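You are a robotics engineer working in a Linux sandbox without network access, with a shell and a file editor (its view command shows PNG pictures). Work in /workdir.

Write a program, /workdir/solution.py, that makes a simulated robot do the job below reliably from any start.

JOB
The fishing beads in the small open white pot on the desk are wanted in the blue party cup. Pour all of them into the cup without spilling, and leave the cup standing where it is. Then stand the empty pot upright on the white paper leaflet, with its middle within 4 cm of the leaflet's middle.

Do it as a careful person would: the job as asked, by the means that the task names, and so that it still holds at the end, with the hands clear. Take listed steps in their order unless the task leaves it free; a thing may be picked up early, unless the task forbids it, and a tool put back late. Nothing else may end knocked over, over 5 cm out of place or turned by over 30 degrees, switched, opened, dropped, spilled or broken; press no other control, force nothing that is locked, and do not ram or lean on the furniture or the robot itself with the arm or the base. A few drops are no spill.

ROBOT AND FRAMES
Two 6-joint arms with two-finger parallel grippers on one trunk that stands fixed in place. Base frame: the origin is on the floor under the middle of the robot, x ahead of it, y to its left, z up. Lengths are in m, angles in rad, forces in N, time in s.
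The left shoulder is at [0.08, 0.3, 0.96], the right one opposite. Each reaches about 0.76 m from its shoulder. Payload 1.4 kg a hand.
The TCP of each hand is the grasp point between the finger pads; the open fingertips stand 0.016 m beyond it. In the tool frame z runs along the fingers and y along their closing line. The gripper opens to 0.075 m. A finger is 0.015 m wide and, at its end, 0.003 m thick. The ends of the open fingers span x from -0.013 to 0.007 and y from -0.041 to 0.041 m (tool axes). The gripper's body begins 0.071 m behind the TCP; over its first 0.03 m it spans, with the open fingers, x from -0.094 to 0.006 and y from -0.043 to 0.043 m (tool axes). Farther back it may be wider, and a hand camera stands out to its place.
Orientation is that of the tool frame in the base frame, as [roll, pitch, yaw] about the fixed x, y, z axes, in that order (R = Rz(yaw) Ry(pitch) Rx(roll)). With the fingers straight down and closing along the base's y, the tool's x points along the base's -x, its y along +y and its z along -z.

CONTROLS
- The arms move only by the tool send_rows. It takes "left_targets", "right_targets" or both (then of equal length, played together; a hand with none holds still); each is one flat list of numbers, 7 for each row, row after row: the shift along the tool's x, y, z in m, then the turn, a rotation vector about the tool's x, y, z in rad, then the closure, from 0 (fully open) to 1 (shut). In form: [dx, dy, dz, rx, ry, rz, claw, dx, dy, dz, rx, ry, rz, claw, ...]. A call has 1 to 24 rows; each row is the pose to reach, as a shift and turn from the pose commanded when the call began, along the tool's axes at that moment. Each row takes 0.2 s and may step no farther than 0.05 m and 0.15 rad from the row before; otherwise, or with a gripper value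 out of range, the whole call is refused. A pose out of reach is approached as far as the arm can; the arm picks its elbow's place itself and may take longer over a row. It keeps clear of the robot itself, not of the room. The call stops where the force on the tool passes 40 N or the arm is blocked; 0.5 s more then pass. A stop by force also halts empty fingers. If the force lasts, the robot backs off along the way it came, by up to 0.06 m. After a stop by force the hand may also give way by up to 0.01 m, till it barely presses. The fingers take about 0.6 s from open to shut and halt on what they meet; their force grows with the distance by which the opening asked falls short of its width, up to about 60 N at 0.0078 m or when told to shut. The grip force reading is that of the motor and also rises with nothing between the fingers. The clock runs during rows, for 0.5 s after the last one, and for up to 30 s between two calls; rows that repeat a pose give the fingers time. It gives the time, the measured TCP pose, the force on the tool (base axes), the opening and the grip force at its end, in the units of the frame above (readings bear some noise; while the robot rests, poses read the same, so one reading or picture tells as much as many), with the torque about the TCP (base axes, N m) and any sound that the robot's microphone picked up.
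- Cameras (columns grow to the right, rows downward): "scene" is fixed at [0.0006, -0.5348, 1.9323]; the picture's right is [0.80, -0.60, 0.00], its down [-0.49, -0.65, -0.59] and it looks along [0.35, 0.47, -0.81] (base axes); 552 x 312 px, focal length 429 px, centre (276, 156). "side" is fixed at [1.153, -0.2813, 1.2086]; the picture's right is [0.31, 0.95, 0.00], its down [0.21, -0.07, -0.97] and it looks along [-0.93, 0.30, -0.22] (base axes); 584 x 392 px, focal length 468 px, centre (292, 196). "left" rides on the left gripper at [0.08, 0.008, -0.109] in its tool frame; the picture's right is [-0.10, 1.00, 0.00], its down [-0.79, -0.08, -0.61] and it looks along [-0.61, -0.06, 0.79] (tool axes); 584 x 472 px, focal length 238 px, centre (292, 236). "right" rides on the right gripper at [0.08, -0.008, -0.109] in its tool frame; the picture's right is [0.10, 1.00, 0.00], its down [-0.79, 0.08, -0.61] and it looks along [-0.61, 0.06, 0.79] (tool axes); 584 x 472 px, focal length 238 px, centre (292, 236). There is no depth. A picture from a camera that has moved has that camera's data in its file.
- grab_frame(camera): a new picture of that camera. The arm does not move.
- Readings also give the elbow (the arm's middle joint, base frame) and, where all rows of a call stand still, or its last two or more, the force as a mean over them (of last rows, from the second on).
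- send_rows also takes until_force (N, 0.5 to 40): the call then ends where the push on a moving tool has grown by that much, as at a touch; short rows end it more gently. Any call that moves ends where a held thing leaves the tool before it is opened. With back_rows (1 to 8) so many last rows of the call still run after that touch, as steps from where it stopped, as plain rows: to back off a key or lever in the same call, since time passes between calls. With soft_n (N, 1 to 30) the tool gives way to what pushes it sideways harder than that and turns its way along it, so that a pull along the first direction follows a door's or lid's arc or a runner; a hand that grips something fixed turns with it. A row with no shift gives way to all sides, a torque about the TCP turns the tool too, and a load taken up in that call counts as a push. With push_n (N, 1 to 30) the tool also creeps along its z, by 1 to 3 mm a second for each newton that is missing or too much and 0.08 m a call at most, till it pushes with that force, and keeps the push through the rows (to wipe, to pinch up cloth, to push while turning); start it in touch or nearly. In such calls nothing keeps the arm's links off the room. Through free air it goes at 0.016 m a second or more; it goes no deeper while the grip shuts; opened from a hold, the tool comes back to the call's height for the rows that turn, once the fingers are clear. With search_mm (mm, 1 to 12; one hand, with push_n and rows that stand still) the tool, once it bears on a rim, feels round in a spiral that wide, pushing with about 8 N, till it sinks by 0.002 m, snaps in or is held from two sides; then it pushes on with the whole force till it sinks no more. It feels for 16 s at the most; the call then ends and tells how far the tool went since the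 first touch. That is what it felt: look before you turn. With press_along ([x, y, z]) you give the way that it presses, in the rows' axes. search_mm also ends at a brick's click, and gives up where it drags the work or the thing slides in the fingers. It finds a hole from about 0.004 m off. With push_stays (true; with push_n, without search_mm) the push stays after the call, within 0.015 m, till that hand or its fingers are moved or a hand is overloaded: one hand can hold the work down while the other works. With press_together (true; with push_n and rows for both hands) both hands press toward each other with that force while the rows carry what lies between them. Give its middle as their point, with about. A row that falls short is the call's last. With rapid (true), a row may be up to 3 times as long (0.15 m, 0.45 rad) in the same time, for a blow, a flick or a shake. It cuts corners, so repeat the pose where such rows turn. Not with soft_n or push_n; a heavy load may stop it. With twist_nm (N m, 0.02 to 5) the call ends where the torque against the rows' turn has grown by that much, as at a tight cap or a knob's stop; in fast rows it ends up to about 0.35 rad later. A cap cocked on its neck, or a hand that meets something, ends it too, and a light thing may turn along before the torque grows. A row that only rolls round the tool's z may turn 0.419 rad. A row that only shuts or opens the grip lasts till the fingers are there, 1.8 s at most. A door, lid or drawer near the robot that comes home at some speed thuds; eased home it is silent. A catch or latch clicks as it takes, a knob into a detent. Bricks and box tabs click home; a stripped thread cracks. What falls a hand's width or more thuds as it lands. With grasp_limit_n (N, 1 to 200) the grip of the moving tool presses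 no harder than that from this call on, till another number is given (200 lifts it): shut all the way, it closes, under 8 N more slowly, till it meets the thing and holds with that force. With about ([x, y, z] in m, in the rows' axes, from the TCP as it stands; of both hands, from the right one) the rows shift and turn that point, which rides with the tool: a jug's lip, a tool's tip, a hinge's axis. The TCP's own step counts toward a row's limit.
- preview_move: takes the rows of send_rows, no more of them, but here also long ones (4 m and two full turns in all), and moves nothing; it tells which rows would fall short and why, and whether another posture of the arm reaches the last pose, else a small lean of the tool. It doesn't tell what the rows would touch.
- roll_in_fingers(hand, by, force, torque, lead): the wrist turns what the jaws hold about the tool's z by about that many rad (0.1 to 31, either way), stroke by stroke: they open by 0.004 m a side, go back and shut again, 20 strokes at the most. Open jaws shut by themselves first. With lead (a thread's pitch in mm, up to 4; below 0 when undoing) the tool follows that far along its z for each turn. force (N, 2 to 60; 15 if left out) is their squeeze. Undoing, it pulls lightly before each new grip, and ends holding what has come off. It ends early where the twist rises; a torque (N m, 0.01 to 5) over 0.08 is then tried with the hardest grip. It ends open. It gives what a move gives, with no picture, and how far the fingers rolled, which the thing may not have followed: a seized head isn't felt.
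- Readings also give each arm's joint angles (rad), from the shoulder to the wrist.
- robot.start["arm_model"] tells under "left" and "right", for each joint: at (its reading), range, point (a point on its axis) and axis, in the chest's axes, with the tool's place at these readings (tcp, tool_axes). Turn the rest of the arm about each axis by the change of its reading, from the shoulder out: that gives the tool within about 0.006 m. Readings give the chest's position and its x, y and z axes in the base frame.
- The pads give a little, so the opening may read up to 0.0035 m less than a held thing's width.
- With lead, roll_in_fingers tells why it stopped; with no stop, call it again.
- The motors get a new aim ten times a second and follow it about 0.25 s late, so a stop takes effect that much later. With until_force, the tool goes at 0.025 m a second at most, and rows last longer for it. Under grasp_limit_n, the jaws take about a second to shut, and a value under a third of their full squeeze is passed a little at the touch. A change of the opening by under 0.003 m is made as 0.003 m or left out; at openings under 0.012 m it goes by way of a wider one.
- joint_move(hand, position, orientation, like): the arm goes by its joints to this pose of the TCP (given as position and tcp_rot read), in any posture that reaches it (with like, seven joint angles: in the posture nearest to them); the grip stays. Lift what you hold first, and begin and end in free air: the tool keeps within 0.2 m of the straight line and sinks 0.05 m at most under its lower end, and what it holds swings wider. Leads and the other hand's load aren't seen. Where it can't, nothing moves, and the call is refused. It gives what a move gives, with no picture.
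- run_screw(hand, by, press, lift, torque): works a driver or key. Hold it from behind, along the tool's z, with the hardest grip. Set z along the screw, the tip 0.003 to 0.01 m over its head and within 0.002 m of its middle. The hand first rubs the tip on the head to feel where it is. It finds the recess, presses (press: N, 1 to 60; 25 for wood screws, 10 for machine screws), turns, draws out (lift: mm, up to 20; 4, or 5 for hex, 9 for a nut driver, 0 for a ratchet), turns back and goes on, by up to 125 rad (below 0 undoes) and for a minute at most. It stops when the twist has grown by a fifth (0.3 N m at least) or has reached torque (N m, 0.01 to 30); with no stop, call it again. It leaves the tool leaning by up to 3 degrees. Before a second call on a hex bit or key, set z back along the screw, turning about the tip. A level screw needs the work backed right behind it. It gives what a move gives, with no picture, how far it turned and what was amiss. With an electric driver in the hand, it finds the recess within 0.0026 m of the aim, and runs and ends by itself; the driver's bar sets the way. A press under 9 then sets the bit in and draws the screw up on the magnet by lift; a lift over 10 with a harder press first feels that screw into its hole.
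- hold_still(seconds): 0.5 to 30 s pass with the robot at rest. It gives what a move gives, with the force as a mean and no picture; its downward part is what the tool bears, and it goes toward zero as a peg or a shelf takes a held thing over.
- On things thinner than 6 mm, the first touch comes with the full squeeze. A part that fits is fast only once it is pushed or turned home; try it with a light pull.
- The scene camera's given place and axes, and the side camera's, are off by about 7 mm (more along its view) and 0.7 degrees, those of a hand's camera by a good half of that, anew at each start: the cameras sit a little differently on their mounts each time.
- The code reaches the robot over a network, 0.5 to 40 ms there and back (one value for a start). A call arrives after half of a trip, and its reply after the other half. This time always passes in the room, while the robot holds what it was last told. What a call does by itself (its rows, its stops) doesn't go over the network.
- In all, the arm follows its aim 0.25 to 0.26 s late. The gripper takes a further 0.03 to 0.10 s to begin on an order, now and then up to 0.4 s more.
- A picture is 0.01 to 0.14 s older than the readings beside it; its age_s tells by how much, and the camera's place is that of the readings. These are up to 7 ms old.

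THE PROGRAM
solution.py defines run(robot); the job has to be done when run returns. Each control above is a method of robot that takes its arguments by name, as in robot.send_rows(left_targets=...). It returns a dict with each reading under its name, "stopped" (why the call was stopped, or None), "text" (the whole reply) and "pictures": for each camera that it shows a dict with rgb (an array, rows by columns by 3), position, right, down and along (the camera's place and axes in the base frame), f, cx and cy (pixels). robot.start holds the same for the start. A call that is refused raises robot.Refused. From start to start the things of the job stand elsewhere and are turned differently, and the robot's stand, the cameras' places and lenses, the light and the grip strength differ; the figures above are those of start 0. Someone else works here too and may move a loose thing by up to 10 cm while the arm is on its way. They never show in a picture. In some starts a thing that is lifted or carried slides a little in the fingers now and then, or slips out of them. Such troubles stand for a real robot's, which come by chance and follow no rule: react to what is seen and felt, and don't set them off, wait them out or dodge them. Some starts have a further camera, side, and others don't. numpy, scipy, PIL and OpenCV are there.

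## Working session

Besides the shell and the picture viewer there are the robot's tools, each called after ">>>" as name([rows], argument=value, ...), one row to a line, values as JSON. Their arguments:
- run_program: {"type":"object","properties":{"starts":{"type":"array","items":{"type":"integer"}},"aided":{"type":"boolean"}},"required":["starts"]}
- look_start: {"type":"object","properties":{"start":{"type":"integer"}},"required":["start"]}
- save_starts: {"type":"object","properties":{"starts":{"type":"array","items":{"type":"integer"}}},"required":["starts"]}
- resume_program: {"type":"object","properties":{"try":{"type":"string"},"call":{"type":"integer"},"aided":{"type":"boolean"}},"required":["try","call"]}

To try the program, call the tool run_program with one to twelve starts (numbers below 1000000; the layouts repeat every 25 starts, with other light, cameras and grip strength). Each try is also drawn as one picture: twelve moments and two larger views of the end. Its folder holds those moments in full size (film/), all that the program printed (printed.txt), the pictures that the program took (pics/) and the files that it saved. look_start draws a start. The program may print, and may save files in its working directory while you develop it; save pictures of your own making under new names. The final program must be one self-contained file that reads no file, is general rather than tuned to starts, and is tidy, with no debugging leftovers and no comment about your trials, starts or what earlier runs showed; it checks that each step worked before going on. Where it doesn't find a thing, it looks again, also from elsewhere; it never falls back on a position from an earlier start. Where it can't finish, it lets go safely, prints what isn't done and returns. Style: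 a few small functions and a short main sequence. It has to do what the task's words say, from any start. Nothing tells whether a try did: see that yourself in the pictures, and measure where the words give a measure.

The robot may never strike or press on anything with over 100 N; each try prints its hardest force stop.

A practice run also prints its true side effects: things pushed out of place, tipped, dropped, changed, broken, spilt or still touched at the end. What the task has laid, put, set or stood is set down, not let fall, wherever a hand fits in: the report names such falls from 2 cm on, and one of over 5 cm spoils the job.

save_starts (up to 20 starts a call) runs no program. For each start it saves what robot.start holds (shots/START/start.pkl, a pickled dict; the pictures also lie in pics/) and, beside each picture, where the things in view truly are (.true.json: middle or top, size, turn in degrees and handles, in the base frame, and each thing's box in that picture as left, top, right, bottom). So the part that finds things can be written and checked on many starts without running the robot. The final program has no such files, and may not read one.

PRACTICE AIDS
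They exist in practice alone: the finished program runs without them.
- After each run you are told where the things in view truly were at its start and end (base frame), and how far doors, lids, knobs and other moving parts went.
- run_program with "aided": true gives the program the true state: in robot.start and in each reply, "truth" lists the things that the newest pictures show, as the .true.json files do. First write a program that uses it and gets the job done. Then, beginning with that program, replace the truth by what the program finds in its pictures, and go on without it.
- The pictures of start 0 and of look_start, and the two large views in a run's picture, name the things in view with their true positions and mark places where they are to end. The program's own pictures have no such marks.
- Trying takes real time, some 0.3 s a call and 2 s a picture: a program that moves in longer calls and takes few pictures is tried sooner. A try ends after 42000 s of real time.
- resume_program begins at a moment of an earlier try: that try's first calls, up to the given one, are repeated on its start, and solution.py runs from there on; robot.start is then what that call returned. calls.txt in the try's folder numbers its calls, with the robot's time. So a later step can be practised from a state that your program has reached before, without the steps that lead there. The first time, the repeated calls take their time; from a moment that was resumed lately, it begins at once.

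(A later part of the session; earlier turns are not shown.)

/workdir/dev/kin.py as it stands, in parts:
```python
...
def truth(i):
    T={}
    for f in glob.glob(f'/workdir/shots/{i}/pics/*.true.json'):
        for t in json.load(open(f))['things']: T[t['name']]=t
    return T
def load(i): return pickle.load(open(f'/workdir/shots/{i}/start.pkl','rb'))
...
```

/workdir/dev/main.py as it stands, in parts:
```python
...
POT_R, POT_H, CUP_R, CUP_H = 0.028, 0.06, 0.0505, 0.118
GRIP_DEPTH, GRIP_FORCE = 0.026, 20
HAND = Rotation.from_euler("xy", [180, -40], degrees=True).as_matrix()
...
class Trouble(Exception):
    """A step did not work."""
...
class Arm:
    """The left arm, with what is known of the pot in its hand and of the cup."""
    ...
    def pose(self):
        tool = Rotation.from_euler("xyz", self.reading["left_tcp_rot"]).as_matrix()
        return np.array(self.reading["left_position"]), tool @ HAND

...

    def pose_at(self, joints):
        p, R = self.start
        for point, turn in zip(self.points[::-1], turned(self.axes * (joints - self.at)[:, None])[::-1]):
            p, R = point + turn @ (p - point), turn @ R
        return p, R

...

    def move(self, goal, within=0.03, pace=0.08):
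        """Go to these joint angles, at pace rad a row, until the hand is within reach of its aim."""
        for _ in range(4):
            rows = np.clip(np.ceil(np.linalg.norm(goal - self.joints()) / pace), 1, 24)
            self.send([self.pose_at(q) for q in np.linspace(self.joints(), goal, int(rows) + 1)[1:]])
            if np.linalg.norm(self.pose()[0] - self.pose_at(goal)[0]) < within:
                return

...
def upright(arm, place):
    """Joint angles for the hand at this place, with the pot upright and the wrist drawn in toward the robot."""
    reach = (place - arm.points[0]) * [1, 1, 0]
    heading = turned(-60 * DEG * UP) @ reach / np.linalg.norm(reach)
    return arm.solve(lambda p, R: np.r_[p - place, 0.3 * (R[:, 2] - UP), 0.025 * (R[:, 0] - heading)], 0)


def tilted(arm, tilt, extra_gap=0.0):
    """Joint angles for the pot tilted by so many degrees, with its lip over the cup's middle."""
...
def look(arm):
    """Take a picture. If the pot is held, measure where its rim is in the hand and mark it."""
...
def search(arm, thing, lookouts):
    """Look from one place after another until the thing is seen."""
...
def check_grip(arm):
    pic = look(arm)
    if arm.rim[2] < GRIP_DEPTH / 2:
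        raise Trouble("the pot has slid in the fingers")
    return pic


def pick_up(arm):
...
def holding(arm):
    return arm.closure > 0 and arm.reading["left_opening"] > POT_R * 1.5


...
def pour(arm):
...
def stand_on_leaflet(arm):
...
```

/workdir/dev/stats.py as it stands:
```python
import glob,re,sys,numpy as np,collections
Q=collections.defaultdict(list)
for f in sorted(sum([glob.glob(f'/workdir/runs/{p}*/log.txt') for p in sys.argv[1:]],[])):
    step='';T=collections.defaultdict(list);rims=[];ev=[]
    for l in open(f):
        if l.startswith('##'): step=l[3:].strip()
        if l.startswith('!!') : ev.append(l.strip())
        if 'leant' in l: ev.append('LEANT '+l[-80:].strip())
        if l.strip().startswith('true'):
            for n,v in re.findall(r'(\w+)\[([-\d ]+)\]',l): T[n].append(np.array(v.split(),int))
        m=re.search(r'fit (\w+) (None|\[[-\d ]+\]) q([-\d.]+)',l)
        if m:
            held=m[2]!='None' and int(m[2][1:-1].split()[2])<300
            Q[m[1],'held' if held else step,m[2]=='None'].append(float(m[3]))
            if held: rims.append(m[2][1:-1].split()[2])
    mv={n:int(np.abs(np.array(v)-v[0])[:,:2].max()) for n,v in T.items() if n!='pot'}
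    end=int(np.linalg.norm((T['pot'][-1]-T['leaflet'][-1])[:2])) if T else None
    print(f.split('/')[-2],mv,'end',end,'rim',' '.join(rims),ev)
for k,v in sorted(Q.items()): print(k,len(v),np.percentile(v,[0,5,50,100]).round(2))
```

>>> run_program(starts=[116,122,103,105], aided=true)

```text
start 116: the program ran to its end; ended at 154 s after 111 calls; force stops 0; side effects: none; picture: runs/012_start116/film.png
truly, at the start (base frame, m): bead pot middle [0.402, -0.004, 0.79], turned -112.0 degrees; blue party cup middle [0.641, -0.031, 0.822], turned -46.0 degrees; reel leaflet middle [0.541, 0.081, 0.761], turned -45.0 degrees; humidity dial middle [0.359, 0.433, 0.798], turned to 0.0 degrees (shut 0.0, open 180.0); tan stone middle [0.639, -0.152, 0.778], turned -25.0 degrees; control key middle [0.684, -0.182, 0.783], slid to -0.0 (shut 0.0, open 0.003); silver swivel middle [0.67, 0.14, 0.813], turned -66.0 degrees; alt key middle [0.709, -0.207, 0.783], slid to -0.0 (shut 0.0, open 0.003); left shift key middle [0.701, -0.168, 0.783], slid to -0.0 (shut 0.0, open 0.003); clear swivel box lid middle [0.704, 0.146, 0.827], turned to -0.0 degrees (shut 0.0, open 110.0); clear swivel box middle [0.707, 0.149, 0.816], turned -51.0 degrees; z key middle [0.723, -0.19, 0.783], slid to -0.0 (shut 0.0, open 0.003); black reel case lid middle [0.703, 0.134, 0.805], turned to -0.0 degrees (shut 0.0, open 110.0); gold swivel middle [0.693, 0.111, 0.813], turned -46.0 degrees; x key middle [0.736, -0.203, 0.783], slid to -0.0 (shut 0.0, open 0.003); dehumidifier power button middle [0.19, 0.588, 0.796], slid to -0.0 (shut 0.0, open 0.003)
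truly, at the end (base frame, m): bead pot middle [0.557, 0.073, 0.791], turned -88.0 degrees; blue party cup middle [0.641, -0.031, 0.822], turned -46.0 degrees; reel leaflet middle [0.541, 0.081, 0.761], turned -45.0 degrees; silver swivel middle [0.67, 0.14, 0.813], turned -66.0 degrees; silver swivel middle [0.688, 0.154, 0.813], turned -65.0 degrees; humidity dial middle [0.359, 0.433, 0.798], turned to 0.0 degrees (shut 0.0, open 180.0); clear swivel box lid middle [0.704, 0.146, 0.827], turned to -0.0 degrees (shut 0.0, open 110.0); silver swivel middle [0.706, 0.171, 0.812], turned -42.0 degrees; silver swivel middle [0.719, 0.184, 0.812], turned -49.0 degrees; clear swivel box middle [0.707, 0.149, 0.816], turned -51.0 degrees; gold swivel middle [0.693, 0.111, 0.813], turned -46.0 degrees; black reel case lid middle [0.703, 0.134, 0.805], turned to -0.0 degrees (shut 0.0, open 110.0); gold swivel middle [0.713, 0.127, 0.813], turned -50.0 degrees; tan stone middle [0.639, -0.152, 0.778], turned -25.0 degrees; gold swivel middle [0.728, 0.142, 0.813], turned -54.0 degrees; black reel case middle [0.705, 0.137, 0.781], turned -41.0 degrees
truly, parts that move: humidity dial turns from 0 (shut) to 180 (open) degrees: 0 at the start, 0 to 0 on the way, 0 at the end; control key slides from 0 (shut) to 3 (open) mm: -0 at the start, -0 to -0 on the way, -0 at the end; alt key slides from 0 (shut) to 3 (open) mm: -0 at the start, -0 to -0 on the way, -0 at the end; left shift key slides from 0 (shut) to 3 (open) mm: -0 at the start, -0 to -0 on the way, -0 at the end; clear swivel box lid turns from 0 (shut) to 110 (open) degrees: -0 at the start, -0 to -0 on the way, -0 at the end; z key slides from 0 (shut) to 3 (open) mm: -0 at the start, -0 to -0 on the way, -0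 at the end; black reel case lid turns from 0 (shut) to 110 (open) degrees: -0 at the start, -0 to -0 on the way, -0 at the end; x key slides from 0 (shut) to 3 (open) mm: -0 at the start, -0 to -0 on the way, -0 at the end
Starting over: the pot does not stand in the middle of the leaflet
Done.

start 122: the program ran to its end; ended at 199 s after 160 calls; force stops 0; side effects: none; picture: runs/012_start122/film.png
truly, at the start (base frame, m): bead pot middle [0.427, -0.038, 0.79], turned 109.0 degrees; blue party cup middle [0.665, -0.057, 0.822], turned -45.0 degrees; reel leaflet middle [0.576, 0.046, 0.761], turned -45.0 degrees; humidity dial middle [0.395, 0.397, 0.798], turned to 0.0 degrees (shut 0.0, open 180.0); tan stone middle [0.674, -0.188, 0.778], turned -25.0 degrees; control key middle [0.72, -0.218, 0.783], slid to -0.0 (shut 0.0, open 0.003); alt key middle [0.745, -0.243, 0.783], slid to -0.0 (shut 0.0, open 0.003); left shift key middle [0.736, -0.203, 0.783], slid to -0.0 (shut 0.0, open 0.003); silver swivel middle [0.706, 0.105, 0.813], turned -66.0 degrees; z key middle [0.758, -0.225, 0.783], slid to -0.0 (shut 0.0, open 0.003); caps key middle [0.748, -0.187, 0.783], slid to -0.0 (shut 0.0, open 0.003); x key middle [0.772, -0.239, 0.783], slid to -0.0 (shut 0.0, open 0.003); a key middle [0.768, -0.206, 0.783], slid to -0.0 (shut 0.0, open 0.003); silver swivel middle [0.754, 0.149, 0.812], turned -49.0 degrees; clear swivel box lid middle [0.74, 0.111, 0.827], turned to -0.0 degrees (shut 0.0, open 110.0); tab key middle [0.76, -0.17, 0.783], slid to -0.0 (shut 0.0, open 0.003)
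truly, at the end (base frame, m): bead pot middle [0.571, 0.051, 0.791], turned 125.0 degrees; blue party cup middle [0.665, -0.057, 0.822], turned -45.0 degrees; reel leaflet middle [0.576, 0.046, 0.761], turned -45.0 degrees; humidity dial middle [0.395, 0.397, 0.798], turned to 0.0 degrees (shut 0.0, open 180.0); silver swivel middle [0.706, 0.105, 0.813], turned -66.0 degrees; tan stone middle [0.674, -0.188, 0.778], turned -25.0 degrees; silver swivel middle [0.724, 0.119, 0.813], turned -65.0 degrees; silver swivel middle [0.741, 0.136, 0.812], turned -42.0 degrees; clear swivel box lid middle [0.74, 0.111, 0.827], turned to -0.0 degrees (shut 0.0, open 110.0); silver swivel middle [0.754, 0.149, 0.812], turned -49.0 degrees; clear swivel box middle [0.743, 0.113, 0.816], turned -51.0 degrees; gold swivel middle [0.728, 0.076, 0.813], turned -46.0 degrees; control key middle [0.72, -0.218, 0.783], slid to -0.0 (shut 0.0, open 0.003); black reel case lid middle [0.739, 0.099, 0.805], turned to -0.0 degrees (shut 0.0, open 110.0); gold swivel middle [0.748, 0.091, 0.813], turned -50.0 degrees; gold swivel middle [0.763, 0.106, 0.813], turned -54.0 degrees
truly, parts that move: humidity dial turns from 0 (shut) to 180 (open) degrees: 0 at the start, 0 to 0 on the way, 0 at the end; control key slides from 0 (shut) to 3 (open) mm: -0 at the start, -0 to -0 on the way, -0 at the end; alt key slides from 0 (shut) to 3 (open) mm: -0 at the start, -0 to -0 on the way, -0 at the end; left shift key slides from 0 (shut) to 3 (open) mm: -0 at the start, -0 to -0 on the way, -0 at the end; z key slides from 0 (shut) to 3 (open) mm: -0 at the start, -0 to -0 on the way, -0 at the end; caps key slides from 0 (shut) to 3 (open) mm: -0 at the start, -0 to -0 on the way, -0 at the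 end; x key slides from 0 (shut) to 3 (open) mm: -0 at the start, -0 to -0 on the way, -0 at the end; a key slides from 0 (shut) to 3 (open) mm: -0 at the start, -0 to -0 on the way, -0 at the end
Starting over: stopped in row 6 (left hand): the held thing left the tool; the commanded pose is now the measured one
Starting over: stopped in row 8 (left hand): the held thing left the tool; the commanded pose is now the measured one
Starting over: the pot does not stand in the middle of the leaflet
Done.

start 103: the program ran to its end; ended at 141 s after 115 calls; force stops 0; side effects: none; picture: runs/012_start103/film.png
truly, at the start (base frame, m): bead pot middle [0.384, 0.004, 0.79], turned -154.0 degrees; blue party cup middle [0.518, -0.054, 0.822], turned -64.0 degrees; reel leaflet middle [0.506, 0.117, 0.761], turned -45.0 degrees; humidity dial middle [0.324, 0.468, 0.798], turned to 0.0 degrees (shut 0.0, open 180.0); tan stone middle [0.603, -0.117, 0.778], turned -25.0 degrees; silver swivel middle [0.67, 0.206, 0.812], turned -42.0 degrees; clear swivel box lid middle [0.669, 0.182, 0.827], turned to -0.0 degrees (shut 0.0, open 110.0); silver swivel middle [0.684, 0.219, 0.812], turned -49.0 degrees; clear swivel box middle [0.672, 0.184, 0.816], turned -51.0 degrees; control key middle [0.649, -0.147, 0.783], slid to -0.0 (shut 0.0, open 0.003); black reel case lid middle [0.668, 0.17, 0.805], turned to -0.0 degrees (shut 0.0, open 110.0); alt key middle [0.674, -0.172, 0.783], slid to -0.0 (shut 0.0, open 0.003); black reel case middle [0.67, 0.172, 0.781], turned -41.0 degrees; gold swivel middle [0.693, 0.177, 0.813], turned -54.0 degrees; left shift key middle [0.665, -0.132, 0.783], slid to -0.0 (shut 0.0, open 0.003); z key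 middle [0.687, -0.154, 0.783], slid to -0.0 (shut 0.0, open 0.003)
truly, at the end (base frame, m): bead pot middle [0.491, 0.118, 0.791], turned -134.0 degrees; blue party cup middle [0.518, -0.054, 0.822], turned -64.0 degrees; reel leaflet middle [0.506, 0.117, 0.761], turned -45.0 degrees; silver swivel middle [0.635, 0.175, 0.813], turned -66.0 degrees; silver swivel middle [0.653, 0.19, 0.813], turned -65.0 degrees; clear swivel box lid middle [0.669, 0.182, 0.827], turned to -0.0 degrees (shut 0.0, open 110.0); silver swivel middle [0.67, 0.206, 0.812], turned -42.0 degrees; clear swivel box middle [0.672, 0.184, 0.816], turned -51.0 degrees; silver swivel middle [0.684, 0.219, 0.812], turned -49.0 degrees; gold swivel middle [0.658, 0.146, 0.813], turned -46.0 degrees; black reel case lid middle [0.668, 0.17, 0.805], turned to -0.0 degrees (shut 0.0, open 110.0); gold swivel middle [0.678, 0.162, 0.813], turned -50.0 degrees; gold swivel middle [0.693, 0.177, 0.813], turned -54.0 degrees; black reel case middle [0.67, 0.172, 0.781], turned -41.0 degrees; gold swivel middle [0.711, 0.189, 0.812], turned -57.0 degrees; tan stone middle [0.603, -0.117, 0.778], turned -25.0 degrees
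truly, parts that move: humidity dial turns from 0 (shut) to 180 (open) degrees: 0 at the start, 0 to 0 on the way, 0 at the end; clear swivel box lid turns from 0 (shut) to 110 (open) degrees: -0 at the start, -0 to -0 on the way, -0 at the end; control key slides from 0 (shut) to 3 (open) mm: -0 at the start, -0 to -0 on the way, -0 at the end; black reel case lid turns from 0 (shut) to 110 (open) degrees: -0 at the start, -0 to -0 on the way, -0 at the end; alt key slides from 0 (shut) to 3 (open) mm: -0 at the start, -0 to -0 on the way, -0 at the end; left shift key slides from 0 (shut) to 3 (open) mm: -0 at the start, -0 to -0 on the way, -0 at the end; z key slides from 0 (shut) to 3 (open) mm: -0 at the start, -0 to -0 on the way, -0 at the end; x key slides from 0 (shut) to 3 (open) mm: -0 at the start, -0 to -0 on the way, -0 at the end
Starting over: the pot does not stand in the middle of the leaflet
Done.

start 105: the program ran to its end; ended at 148 s after 112 calls; force stops 0; side effects: none; picture: runs/012_start105/film.png
truly, at the start (base frame, m): bead pot middle [0.499, -0.028, 0.79], turned -27.0 degrees; blue party cup middle [0.64, -0.078, 0.822], turned -125.0 degrees; reel leaflet middle [0.612, 0.081, 0.761], turned -45.0 degrees; humidity dial middle [0.43, 0.433, 0.798], turned to 0.0 degrees (shut 0.0, open 180.0); tan stone middle [0.71, -0.152, 0.778], turned -25.0 degrees; silver swivel middle [0.741, 0.14, 0.813], turned -66.0 degrees; control key middle [0.755, -0.182, 0.783], slid to -0.0 (shut 0.0, open 0.003); left shift key middle [0.771, -0.168, 0.783], slid to -0.0 (shut 0.0, open 0.003); clear swivel box lid middle [0.775, 0.146, 0.827], turned to -0.0 degrees (shut 0.0, open 110.0); clear swivel box middle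 [0.778, 0.149, 0.816], turned -51.0 degrees; gold swivel middle [0.764, 0.111, 0.813], turned -46.0 degrees; black reel case lid middle [0.774, 0.134, 0.805], turned to -0.0 degrees (shut 0.0, open 110.0); black reel case middle [0.776, 0.137, 0.781], turned -41.0 degrees; caps key middle [0.783, -0.151, 0.783], slid to -0.0 (shut 0.0, open 0.003); tab key middle [0.795, -0.135, 0.783], slid to -0.0 (shut 0.0, open 0.003)
truly, at the end (base frame, m): bead pot middle [0.609, 0.086, 0.791], turned -11.0 degrees; blue party cup middle [0.64, -0.078, 0.822], turned -125.0 degrees; reel leaflet middle [0.612, 0.081, 0.761], turned -45.0 degrees; humidity dial middle [0.43, 0.433, 0.798], turned to 0.0 degrees (shut 0.0, open 180.0); silver swivel middle [0.741, 0.14, 0.813], turned -66.0 degrees; silver swivel middle [0.759, 0.154, 0.813], turned -65.0 degrees; clear swivel box lid middle [0.775, 0.146, 0.827], turned to -0.0 degrees (shut 0.0, open 110.0); silver swivel middle [0.776, 0.171, 0.812], turned -42.0 degrees; gold swivel middle [0.764, 0.111, 0.813], turned -46.0 degrees; clear swivel box middle [0.778, 0.149, 0.816], turned -51.0 degrees; silver swivel middle [0.79, 0.184, 0.812], turned -49.0 degrees; black reel case lid middle [0.774, 0.134, 0.805], turned to -0.0 degrees (shut 0.0, open 110.0); tan stone middle [0.71, -0.152, 0.778], turned -25.0 degrees; gold swivel middle [0.784, 0.127, 0.813], turned -50.0 degrees; gold swivel middle [0.799, 0.142, 0.813], turned -54.0 degrees; black reel case middle [0.776, 0.137, 0.781], turned -41.0 degrees
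truly, parts that move: humidity dial turns from 0 (shut) to 180 (open) degrees: 0 at the start, 0 to 0 on the way, 0 at the end; control key slides from 0 (shut) to 3 (open) mm: -0 at the start, -0 to -0 on the way, -0 at the end; left shift key slides from 0 (shut) to 3 (open) mm: -0 at the start, -0 to -0 on the way, -0 at the end; clear swivel box lid turns from 0 (shut) to 110 (open) degrees: -0 at the start, -0 to -0 on the way, -0 at the end; black reel case lid turns from 0 (shut) to 110 (open) degrees: -0 at the start, -0 to -0 on the way, -0 at the end; caps key slides from 0 (shut) to 3 (open) mm: -0 at the start, -0 to -0 on the way, -0 at the end; tab key slides from 0 (shut) to 3 (open) mm: -0 at the start, -0 to -0 on the way, -0 at the end; escape key slides from 0 (shut) to 3 (open) mm: -0 at the start, -0 to -0 on the way, -0 at the end
Starting over: the pot does not stand in the middle of the leaflet
Done.
```

```bash
cd /workdir; python3 dev/stats.py 012 | cut -c1-330; grep -n -B7 -A9 '!! .*held thing' runs/012_start122/log.txt | cut -c1-140; grep -n 'left the tool' runs/012_start122/calls.txt | cut -c1-600; cat runs/012_start122/printed.txt
```

```text
012_start103 {'cup': 0, 'leaflet': 0} end 15 rim 28 28 28 28 28 27 27 27 28 28 26 25 26 ['!! stand_on_leaflet: the pot does not stand in the middle of the leaflet']
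012_start105 {'cup': 0, 'leaflet': 0} end 5 rim 29 28 28 28 28 28 28 28 30 30 30 ['!! stand_on_leaflet: the pot does not stand in the middle of the leaflet']
012_start116 {'cup': 0, 'leaflet': 0} end 17 rim 28 29 29 28 29 30 29 28 29 29 28 ['!! stand_on_leaflet: the pot does not stand in the middle of the leaflet']
012_start122 {'cup': 0, 'leaflet': 0} end 7 rim 27 29 26 28 28 29 25 25 24 31 23 25 24 25 ['!! pick_up: stopped in row 6 (left hand): the held thing left the tool; the commanded pose is now the measured one', '!! pick_up: stopped in row 8 (left hand): the held thing left the tool; the commanded pose is now the measured one', '!!
('cup', 'pick_up', False) 10 [0.66 0.66 0.7  0.76]
('cup', 'pour', False) 18 [0.53 0.53 0.61 0.83]
('leaflet', 'set_down', False) 8 [0.64 0.64 0.67 0.73]
('leaflet', 'stand_on_leaflet', False) 8 [0.53 0.59 0.71 0.73]
('leaflet', 'stand_on_leaflet', True) 1 [0.5 0.5 0.5 0.5]
('pot', 'close_in', False) 45 [0.56 0.6  0.72 0.84]
('pot', 'held', False) 49 [0.65 0.68 0.81 0.88]
('pot', 'pick_up', False) 10 [0.48 0.52 0.63 0.68]
('pot', 'pick_up', True) 1 [0.35 0.35 0.35 0.35]
('pot', 'set_down', False) 8 [0.48 0.49 0.55 0.65]
25-    pic7 fit pot [428 -44 812] q0.80 err[1 -6 -8]
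26-  send1 t21 at[427 -45 786] e[1 -1 1] r[0 0 0] tau0 q[48 98 146 53 89 183] F[5 -1 0] o53  
27-  send2 t22 at[424 -42 807] e[-5 2 -15] r[1 2 0] tau2 q[48 94 144 63 89 183] F[5 -2 -4] o53  
28-  send1 t23 at[429 -44 822] e[1 0 0] r[0 0 0] tau0 q[48 91 143 64 89 183] F[4 -1 -2] o53  
29-    true pot[427 -38 826]2 cup[665 -57 822]0 leaflet[576 46 761]0
30-    pic8 fit pot [-2 -2 27] q0.79 
31-  send7 t26 at[434 -45 950] e[5 -1 -20] r[0 -1 0] tau1 q[47 73 122 100 89 183] F[0 0 1] o33 stopped in row 6 (left hand): the held thing 
32:!! pick_up: stopped in row 6 (left hand): the held thing left the tool; the commanded pose is now the measured one
33-## let_go
34-  send1 t27 at[434 -45 949] e[0 0 0] r[0 0 0] tau1 q[47 73 123 100 89 183] F[3 0 0] o75  
35-  send6 t29 at[443 -7 986] e[-1 -1 -13] r[1 2 0] tau1 q[39 74 106 126 89 173] F[-7 0 -4] o75  
36-  send4 t30 at[445 -8 977] e[1 -1 7] r[-1 -1 -1] tau1 q[39 66 124 108 88 181] F[8 -2 0] o75  
37-## pick_up
38-  send5 t32 at[480 100 970] e[0 0 0] r[0 0 1] tau0 q[14 55 143 101 89 182] F[4 0 0] o75  
39-    true pot[435 -42 790]0 cup[665 -57 822]0 leaflet[576 46 761]0
40-    pic9 fit cup [668 -47 856] q0.69 err[3 10 -25]
41-    true pot[435 -42 790]0 cup[665 -57 822]0 leaflet[576 46 761]0
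--
56-    true pot[435 -42 790]0 cup[665 -57 822]0 leaflet[576 46 761]0
57-    pic14 fit pot [437 -48 812] q0.82 err[2 -6 -8]
58-  send1 t44 at[436 -47 785] e[0 -1 1] r[0 0 0] tau0 q[48 101 140 56 89 183] F[4 -1 0] o54  
59-  send2 t45 at[432 -44 808] e[-4 4 -14] r[1 1 0] tau2 q[47 96 139 65 90 183] F[5 -1 -4] o54  
60-    true pot[430 -38 814]1 cup[665 -57 822]0 leaflet[576 46 761]0
61-    pic15 fit pot [0 -1 29] q0.80 
62-  send8 t49 at[439 -46 972] e[3 1 2] r[0 0 0] tau0 q[47 75 110 112 89 184] F[-1 1 -1] o35 stopped in row 8 (left hand): the held thing le
63:!! pick_up: stopped in row 8 (left hand): the held thing left the tool; the commanded pose is now the measured one
64-## let_go
65-  send1 t50 at[439 -46 972] e[0 0 0] r[0 0 0] tau0 q[47 75 110 112 89 184] F[0 0 0] o75  
66-  send6 t52 at[449 -9 1018] e[-1 -1 -3] r[1 0 0] tau1 q[39 76 88 139 89 174] F[-4 1 -2] o75  
67-  send7 t53 at[450 -10 968] e[1 -1 -2] r[0 0 0] tau0 q[39 69 121 108 88 182] F[7 -2 1] o75  
68-## pick_up
69-  send5 t55 at[480 101 970] e[0 1 0] r[0 0 0] tau0 q[14 55 144 100 88 182] F[1 -1 0] o75  
70-    true pot[436 -69 790]0 cup[665 -57 822]0 leaflet[576 46 761]0
71-    pic16 fit cup [669 -48 853] q0.70 err[4 9 -28]
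72-    true pot[436 -69 790]0 cup[665 -57 822]0 leaflet[576 46 761]0
Starting over: stopped in row 6 (left hand): the held thing left the tool; the commanded pose is now the measured one
Starting over: stopped in row 8 (left hand): the held thing left the tool; the commanded pose is now the measured one
Starting over: the pot does not stand in the middle of the leaflet
Done.
```

View /workdir/runs/012_start122/film.png

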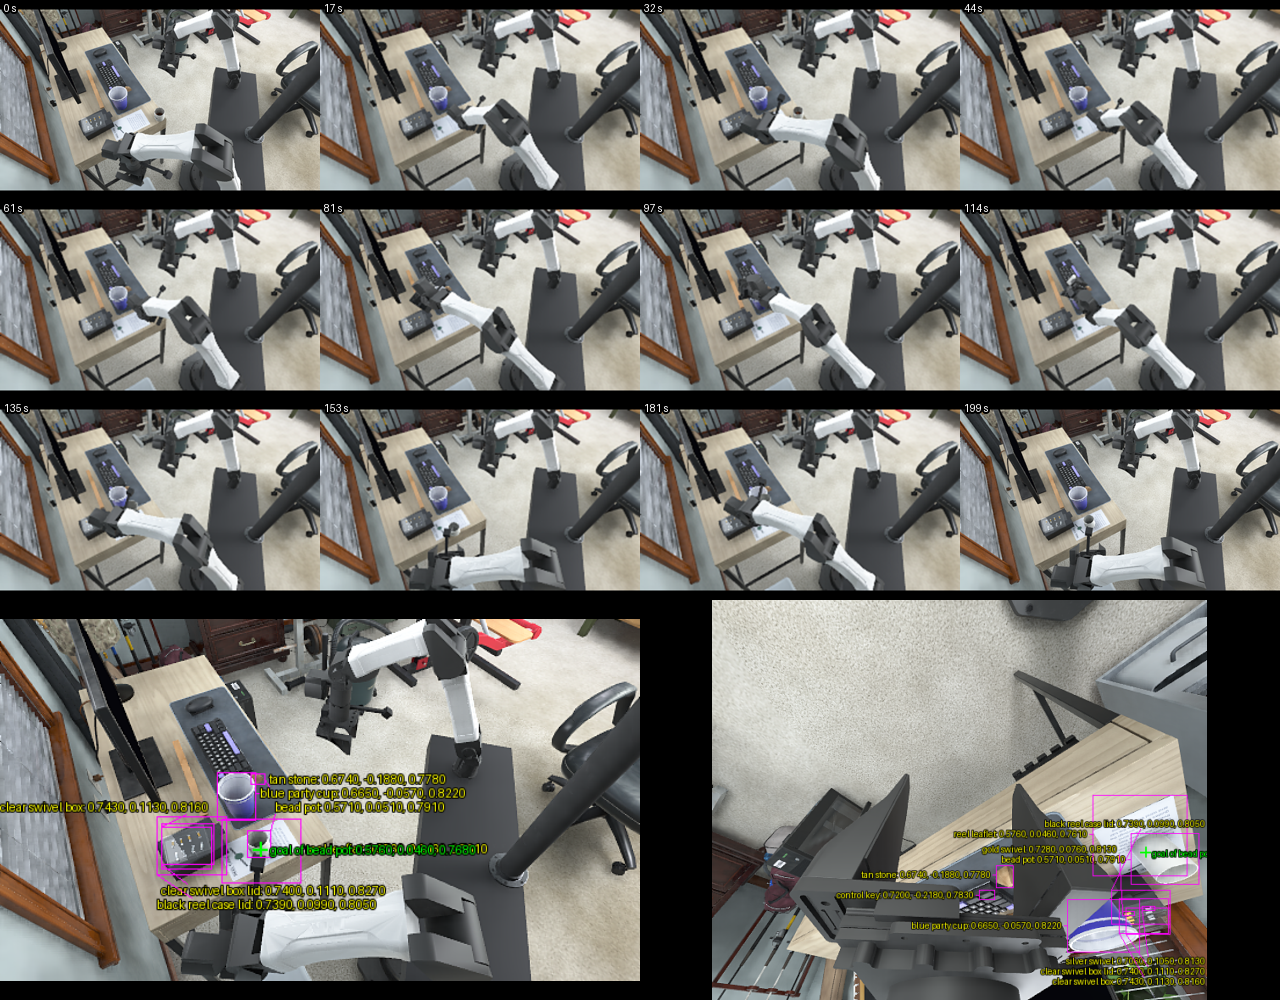

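```bash
cd /workdir; grep -h -B1 'fit leaflet' runs/012*/log.txt | grep 'fit leaflet' | awk '{$1="";print}' | sort -t q -k2 | head -5; python3 -m pyflakes dev/main.py 2>&1 | head; awk 'length>120{print FILENAME": "FNR}' dev/main.py; wc -l dev/main.py; sed -n '1,32p;200,420p' dev/main.py
```

```text
 fit leaflet None q0.50
 fit leaflet [493 115 751] q0.53 err[-13 -2 -10]
 fit leaflet [610 93 759] q0.64 err[-2 12 -2]
 fit leaflet [610 92 759] q0.65 err[-2 11 -2]
 fit leaflet [573 47 743] q0.66 err[-3 1 -18]
python3.13: No module named pyflakes
404 dev/main.py
"""Pour the beads from the white pot into the blue cup, then stand the pot on the leaflet.

The left hand holds the pot from the side with its fingers slanting down, so that its camera
looks into the pot and past it. Things are found by matching their outlines to the picture.
Poses are those of the hand frame: the tool frame, turned so that z is the held pot's axis.
"""
from collections import namedtuple
from contextlib import suppress

import cv2
import numpy as np
from scipy.optimize import least_squares, minimize
from scipy.spatial.transform import Rotation

DEG = np.pi / 180
UP = np.array([0.0, 0.0, 1.0])
DESK_Z, CRUISE_Z = 0.76, 0.97
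POT_R, POT_H, CUP_R, CUP_H = 0.028, 0.06, 0.0505, 0.118
GRIP_DEPTH, GRIP_FORCE = 0.026, 20
HAND = Rotation.from_euler("xy", [180, -40], degrees=True).as_matrix()
POSTURES = {0: (0.3, 1.0, 1.2, 0.8, 0.9, 1.75), 45: (0.4, 1.0, 0.6, 0.8, 1.4, 1.75),
            90: (0.4, 1.05, 0.9, 0.1, 1.25, 0.95), 130: (0.4, 0.95, 1.5, -1.1, 1.15, 0.8)}
LOOKOUTS = [(0.48, 0.10), (0.48, 0.25), (0.48, 0.35), (0.42, -0.02), (0.38, 0.18), (0.56, 0.18)]
RNG = np.random.default_rng(0)


class Trouble(Exception):
    """A step did not work."""


def turned(rotvec):
    return Rotation.from_rotvec(rotvec).as_matrix()
        self.send([(p + part * by, R) for part in np.linspace(0, 1, 3 + int(np.linalg.norm(by) / 0.015))[1:]])

    def grip(self, closure):
        self.closure = closure
        self.send([self.pose()])


def upright(arm, place):
    """Joint angles for the hand at this place, with the pot upright and the wrist drawn in toward the robot."""
    reach = (place - arm.points[0]) * [1, 1, 0]
    heading = turned(-60 * DEG * UP) @ reach / np.linalg.norm(reach)
    return arm.solve(lambda p, R: np.r_[p - place, 0.3 * (R[:, 2] - UP), 0.025 * (R[:, 0] - heading)], 0)


def tilted(arm, tilt, extra_gap=0.0):
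    """Joint angles for the pot tilted by so many degrees, with its lip over the cup's middle."""
    def miss(p, R):
        axis = R[:, 2]
        outward = axis * [1, 1, 0] / (np.hypot(*axis[:2]) + 1e-6)
        error = p + R @ arm.rim + behind * outward - arm.cup - above * UP
        low_side = np.arctan2(-R[2, 1], -R[2, 0])
        return np.r_[error * [pull, pull, 1], 0.3 * (np.arccos(axis[2]) - angle),
                     0.006 * np.sin(angle) * (low_side + 55 * DEG)]

    angle = tilt * DEG
    gap = np.interp(tilt, [0, 45, 60, 75, 90], [0.13, 0.11, 0.067, 0.042, 0.03])
    above = gap + extra_gap + POT_R * np.sin(angle)
    behind = np.interp(tilt, [0, 40, 100, 130], [0, 0.013, 0.013, 0.004]) + POT_R * np.cos(angle)
    pull = np.interp(tilt, [0, 45, 65], [0.03, 0.06, 1])
    joints = arm.solve(miss, tilt)
    if tilt > 75 and not extra_gap and np.linalg.norm(miss(*arm.pose_at(joints))[:3]) > 0.012:
        raise Trouble("the cup is out of reach")
    return joints


def travel(arm, place, within=0.03):
    """Take the upright hand to a place; unless it is already over it, by way of the cruising height."""
    here = arm.pose()[0]
    if level_distance(here, place) > 0.03:
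        for stop in (here, place):
            if stop[2] < CRUISE_Z - 0.02:
                arm.move(upright(arm, np.r_[stop[:2], CRUISE_Z]))
    arm.move(upright(arm, place), within)


# ---- Looking.

def look(arm):
    """Take a picture. If the pot is held, measure where its rim is in the hand and mark it."""
    pic = dict(arm.robot.grab_frame(camera="left")["pictures"]["left"])
    pic["held"] = np.zeros(pic["rgb"].shape[:2], bool)
    if arm.rim is not None:
        p, R = arm.pose()
        from_hand = dict(pic, position=(pic["position"] - p) @ R, **{k: pic[k] @ R for k in ("right", "down", "along")})
        rim = fit(from_hand, POT, arm.rim, 0.01)
        if rim is None:
            raise Trouble("the pot no longer sits in the hand")
        arm.rim, pic["held"] = rim, disc(from_hand, rim, POT_R + 0.003)
    return pic


def search(arm, thing, lookouts):
    """Look from one place after another until the thing is seen."""
    for x, y in lookouts:
        if np.linalg.norm(arm.pose()[0] - [x, y, CRUISE_Z]) > 0.03:
            travel(arm, np.array([x, y, CRUISE_Z]))
        below = arm.pose()[0] + 0.1 * arm.pose()[1][:, 0]
        found = fit(look(arm), thing, np.r_[below[:2], DESK_Z + thing.height], 0.12)
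        if found is not None:
            return found
    raise Trouble(f"the {thing.name} is not to be seen")


# ---- The steps.

def close_in(arm, pot):
    """Lower the open fingers round the pot, looking anew after every move."""
    stages = [(0.1, 0.025), (0.04, 0.006), (0.005, 0.006), (-GRIP_DEPTH, 0.005)]
    for _ in range(14):
        height, tolerance = stages[0]
        travel(arm, pot + height * UP, tolerance)
        seen = fit(look(arm), POT, pot, 0.015)
        if seen is None or level_distance(seen, pot) > 0.035:
            raise Trouble("the pot is not where it was")
        pot = seen
        if np.linalg.norm(pot + height * UP - arm.pose()[0]) < tolerance:
            stages.pop(0)
        if not stages:
            return pot
    raise Trouble("the fingers can't be brought round the pot")


def check_grip(arm):
    pic = look(arm)
    if arm.rim[2] < GRIP_DEPTH / 2:
        raise Trouble("the pot has slid in the fingers")
    return pic


def pick_up(arm):
    arm.cup = search(arm, CUP, LOOKOUTS)
    arm.taken_from = close_in(arm, search(arm, POT, LOOKOUTS))
    arm.rim = GRIP_DEPTH * UP
    arm.grip(1.0)
    for height in (arm.taken_from[2] + 0.01, CRUISE_Z):
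        if not holding(arm):
            raise Trouble("the pot is not between the fingers")
        travel(arm, np.r_[arm.taken_from[:2], height], 0.015)
        check_grip(arm)


def holding(arm):
    return arm.closure > 0 and arm.reading["left_opening"] > POT_R * 1.5


def aim_at_cup(arm, tilt):
    """Tilt the pot this far, with its lip over the cup where the camera now sees it."""
    for _ in range(3):
        arm.move(tilted(arm, tilt), 0.008, 0.06)
        was, seen = arm.cup, fit(check_grip(arm), CUP, arm.cup, 0.05)
        if seen is None:
            raise Trouble("the cup is not where it was")
        arm.cup = seen
        if level_distance(seen, was) < 0.015:
            return


def pour(arm):
    try:
        arm.move(tilted(arm, 25))
        for tilt in (45, 58, 68, 76):
            aim_at_cup(arm, tilt)
        for tilt in range(80, 129, 4):
            arm.move(tilted(arm, tilt), 0.007, 0.03)
        for _ in range(4):
            if not has_beads(look(arm)):
                return
            for tilt in (120, 135):
                arm.move(tilted(arm, tilt), 0.007)
        raise Trouble("beads are left in the pot")
    finally:
        for tilt in (115, 95, 75, 50, 25):
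            if arm.pose()[1][2, 2] < np.cos(tilt * DEG):
                arm.move(tilted(arm, tilt, 0.025))


def set_down(arm, rim_place):
    """Lower the pot until the desk stops it, ease off, let go and draw the hand back."""
    place = rim_place - arm.pose_at(upright(arm, rim_place))[1] @ arm.rim
    for stop in (place + 0.05 * UP, place + 0.025 * UP):
        if arm.pose()[0][2] > stop[2] or level_distance(arm.pose()[0], stop) > 0.03:
            travel(arm, stop, 0.01)
    heights = [arm.pose()[0][2]]
    while len(heights) < 15:
        arm.shift(-0.005 * UP)
        heights.append(arm.pose()[0][2])
        patience = 4 if heights[-1] < place[2] + 0.018 else 7
        if len(heights) >= patience and heights[-patience] - heights[-1] < 0.003:
            break
    arm.shift((0.005 * (len(heights) - 1) - (heights[0] - heights[-1])) * UP)
    release(arm)


def release(arm):
    arm.rim = None
    arm.grip(0.0)
    arm.shift(0.05 * UP - 0.04 * arm.pose()[1][:, 0])


def stand_on_leaflet(arm):
    leaflet = search(arm, LEAFLET, LOOKOUTS[1:] + LOOKOUTS[:1])
    lookout = arm.pose()[0]
    set_down(arm, np.r_[leaflet[:2], arm.taken_from[2]])
    leaflet = search(arm, LEAFLET, [lookout[:2]] + LOOKOUTS)
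    pot = fit(look(arm), POT, leaflet + POT_H * UP, 0.03)
    if pot is None or level_distance(pot, leaflet) > 0.03:
        raise Trouble("the pot does not stand in the middle of the leaflet")


def let_go(arm):
    """Put a held pot back where it was taken from, and raise the open hand."""
    if holding(arm):
        set_down(arm, arm.taken_from)
    elif arm.closure:
        release(arm)
    travel(arm, np.r_[arm.pose()[0][:2], CRUISE_Z])


def run(robot):
    arm = Arm(robot)
    steps = [(pour, "pour the beads into the cup"), (stand_on_leaflet, "stand the pot on the leaflet")]
    for _ in range(8):
        try:
            let_go(arm)
            pick_up(arm)
            while steps:
                steps[0][0](arm)
                steps.pop(0)
            print("Done.")
            return
        except (Trouble, robot.Refused) as why:
            print("Starting over:", why)
    with suppress(Trouble, robot.Refused):
        let_go(arm)
    print("Not done:", "; ".join(words for _, words in steps))
```

```bash
cd /workdir/dev; python3 - <<'E'
s=open('main.py').read()
def rep(a,b,n=1):
    global s
    assert s.count(a)==n,(a,s.count(a));s=s.replace(a,b)
rep('''def holding(arm):
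    return arm.closure > 0 and arm.reading["left_opening"] > POT_R * 1.5


''','')
rep('''    def pose_at(self, joints):''','''    def holding(self):
        return self.closure > 0 and self.reading["left_opening"] > POT_R * 1.5

    def pose_at(self, joints):''')
rep('holding(arm)','arm.holding()',2)
cg='''def check_grip(arm):
    pic = look(arm)
    if arm.rim[2] < GRIP_DEPTH / 2:
        raise Trouble("the pot has slid in the fingers")
    return pic


'''
rep(cg,'')
rep('def search(arm',cg.replace('    pic = look','    """Take a picture and make sure that the fingers are still well below the pot\'s rim."""\n    pic = look')+'def search(arm')
rep('POSTURES = {','# Rough joint angles for each tilt of the pot, in degrees.\nPOSTURES = {')
rep('LOOKOUTS = [','# Places of the hand from which to look over the desk.\nLOOKOUTS = [')
rep('def pick_up(arm):\n','def pick_up(arm):\n    """Find the cup and the pot, grip the pot and lift it."""\n')
rep('def pour(arm):\n','def pour(arm):\n    """Aim before the beads run, tip on slowly until the pot is empty, and tip it back."""\n')
rep('def stand_on_leaflet(arm):\n','def stand_on_leaflet(arm):\n    """Set the pot down on the leaflet\'s middle, then look at where it stands."""\n')
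rep('pace=0.08','pace=0.07')
rep('until the hand is within reach of its aim','until the hand is within that distance of its aim')
rep('''        from_hand = dict(pic, position=(pic["position"] - p) @ R, **{k: pic[k] @ R for k in ("right", "down", "along")})
''','''        axes = {name: pic[name] @ R for name in ("right", "down", "along")}
        from_hand = dict(pic, position=(pic["position"] - p) @ R, **axes)
''')
open('main.py','w').write(s)
E
cat > f9.py <<'E'
import kin,numpy as np,main as M,itertools
from scipy.spatial.transform import Rotation as Rot
worst=[]
class Fake:
    def __init__(s,i): s.start=kin.load(i)
    def send_rows(s,left_targets,**k):
        r=np.r_[np.zeros((1,7)),np.reshape(left_targets,(-1,7))];R=Rot.from_rotvec(r[:,3:6])
        worst.append((np.linalg.norm(np.diff(r[:,:3],axis=0),axis=1).max(),(R[1:]*R[:-1].inv()).magnitude().max(),len(r)-1,tag))
        return None
def go(A,q,**k):
    def send(poses):
        try:M.Arm.send(A,poses)
        except TypeError:pass
        p,R=A.pose_at(q);J=np.zeros(7);J[A.used]=q
        A.reading={'left_position':p,'left_tcp_rot':Rot.from_matrix(R@M.HAND.T).as_euler('xyz'),'left_joint angles':J,'stopped':None}
    A.send=send;A.move(q,**k)
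rng=np.random.default_rng(1)
for i in range(25):
    A=M.Arm(Fake(i));T=kin.truth(i);A.rim=np.array([0,0,.026]);tag='start'
    go(A,M.upright(A,np.r_[A.pose()[0][:2],.97]))
    P=[np.array(T[n]['centre'][:2])+rng.uniform(-.07,.07,2) for n in('bead pot','reel leaflet')]+M.LOOKOUTS
    for k in range(12):
        tag='upright';x=P[rng.integers(len(P))];go(A,M.upright(A,np.r_[x,.97]))
        if k%3==0:
            for z in(.84,.79,.97):go(A,M.upright(A,np.r_[x,z]))
        if k%4==0:
            A.cup=np.array(T['blue party cup']['centre'])+np.r_[rng.uniform(-.07,.04,2),.059];tag='pour'
            try:
                go(A,M.tilted(A,25))
                for t in(45,58,68,76):go(A,M.tilted(A,t),pace=.06)
                for t in range(80,129,4):go(A,M.tilted(A,t),pace=.03)
                for t in(120,135):go(A,M.tilted(A,t))
                for t in(115,95,75,50,25):go(A,M.tilted(A,t,.025))
            except M.Trouble as e:print(i,A.cup,e)
for k in range(3):print(max(worst,key=lambda w:w[k]))
E
python3 f9.py; awk 'length>120{print FILENAME": "FNR}' main.py
```

```text
(np.float64(0.033261276587745636), np.float64(0.06454539463405311), 9, 'upright')
(np.float64(0.005317083463465354), np.float64(0.09480890591146521), 24, 'start')
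(np.float64(0.005322988181121429), np.float64(0.09322447338647294), 24, 'start')
```

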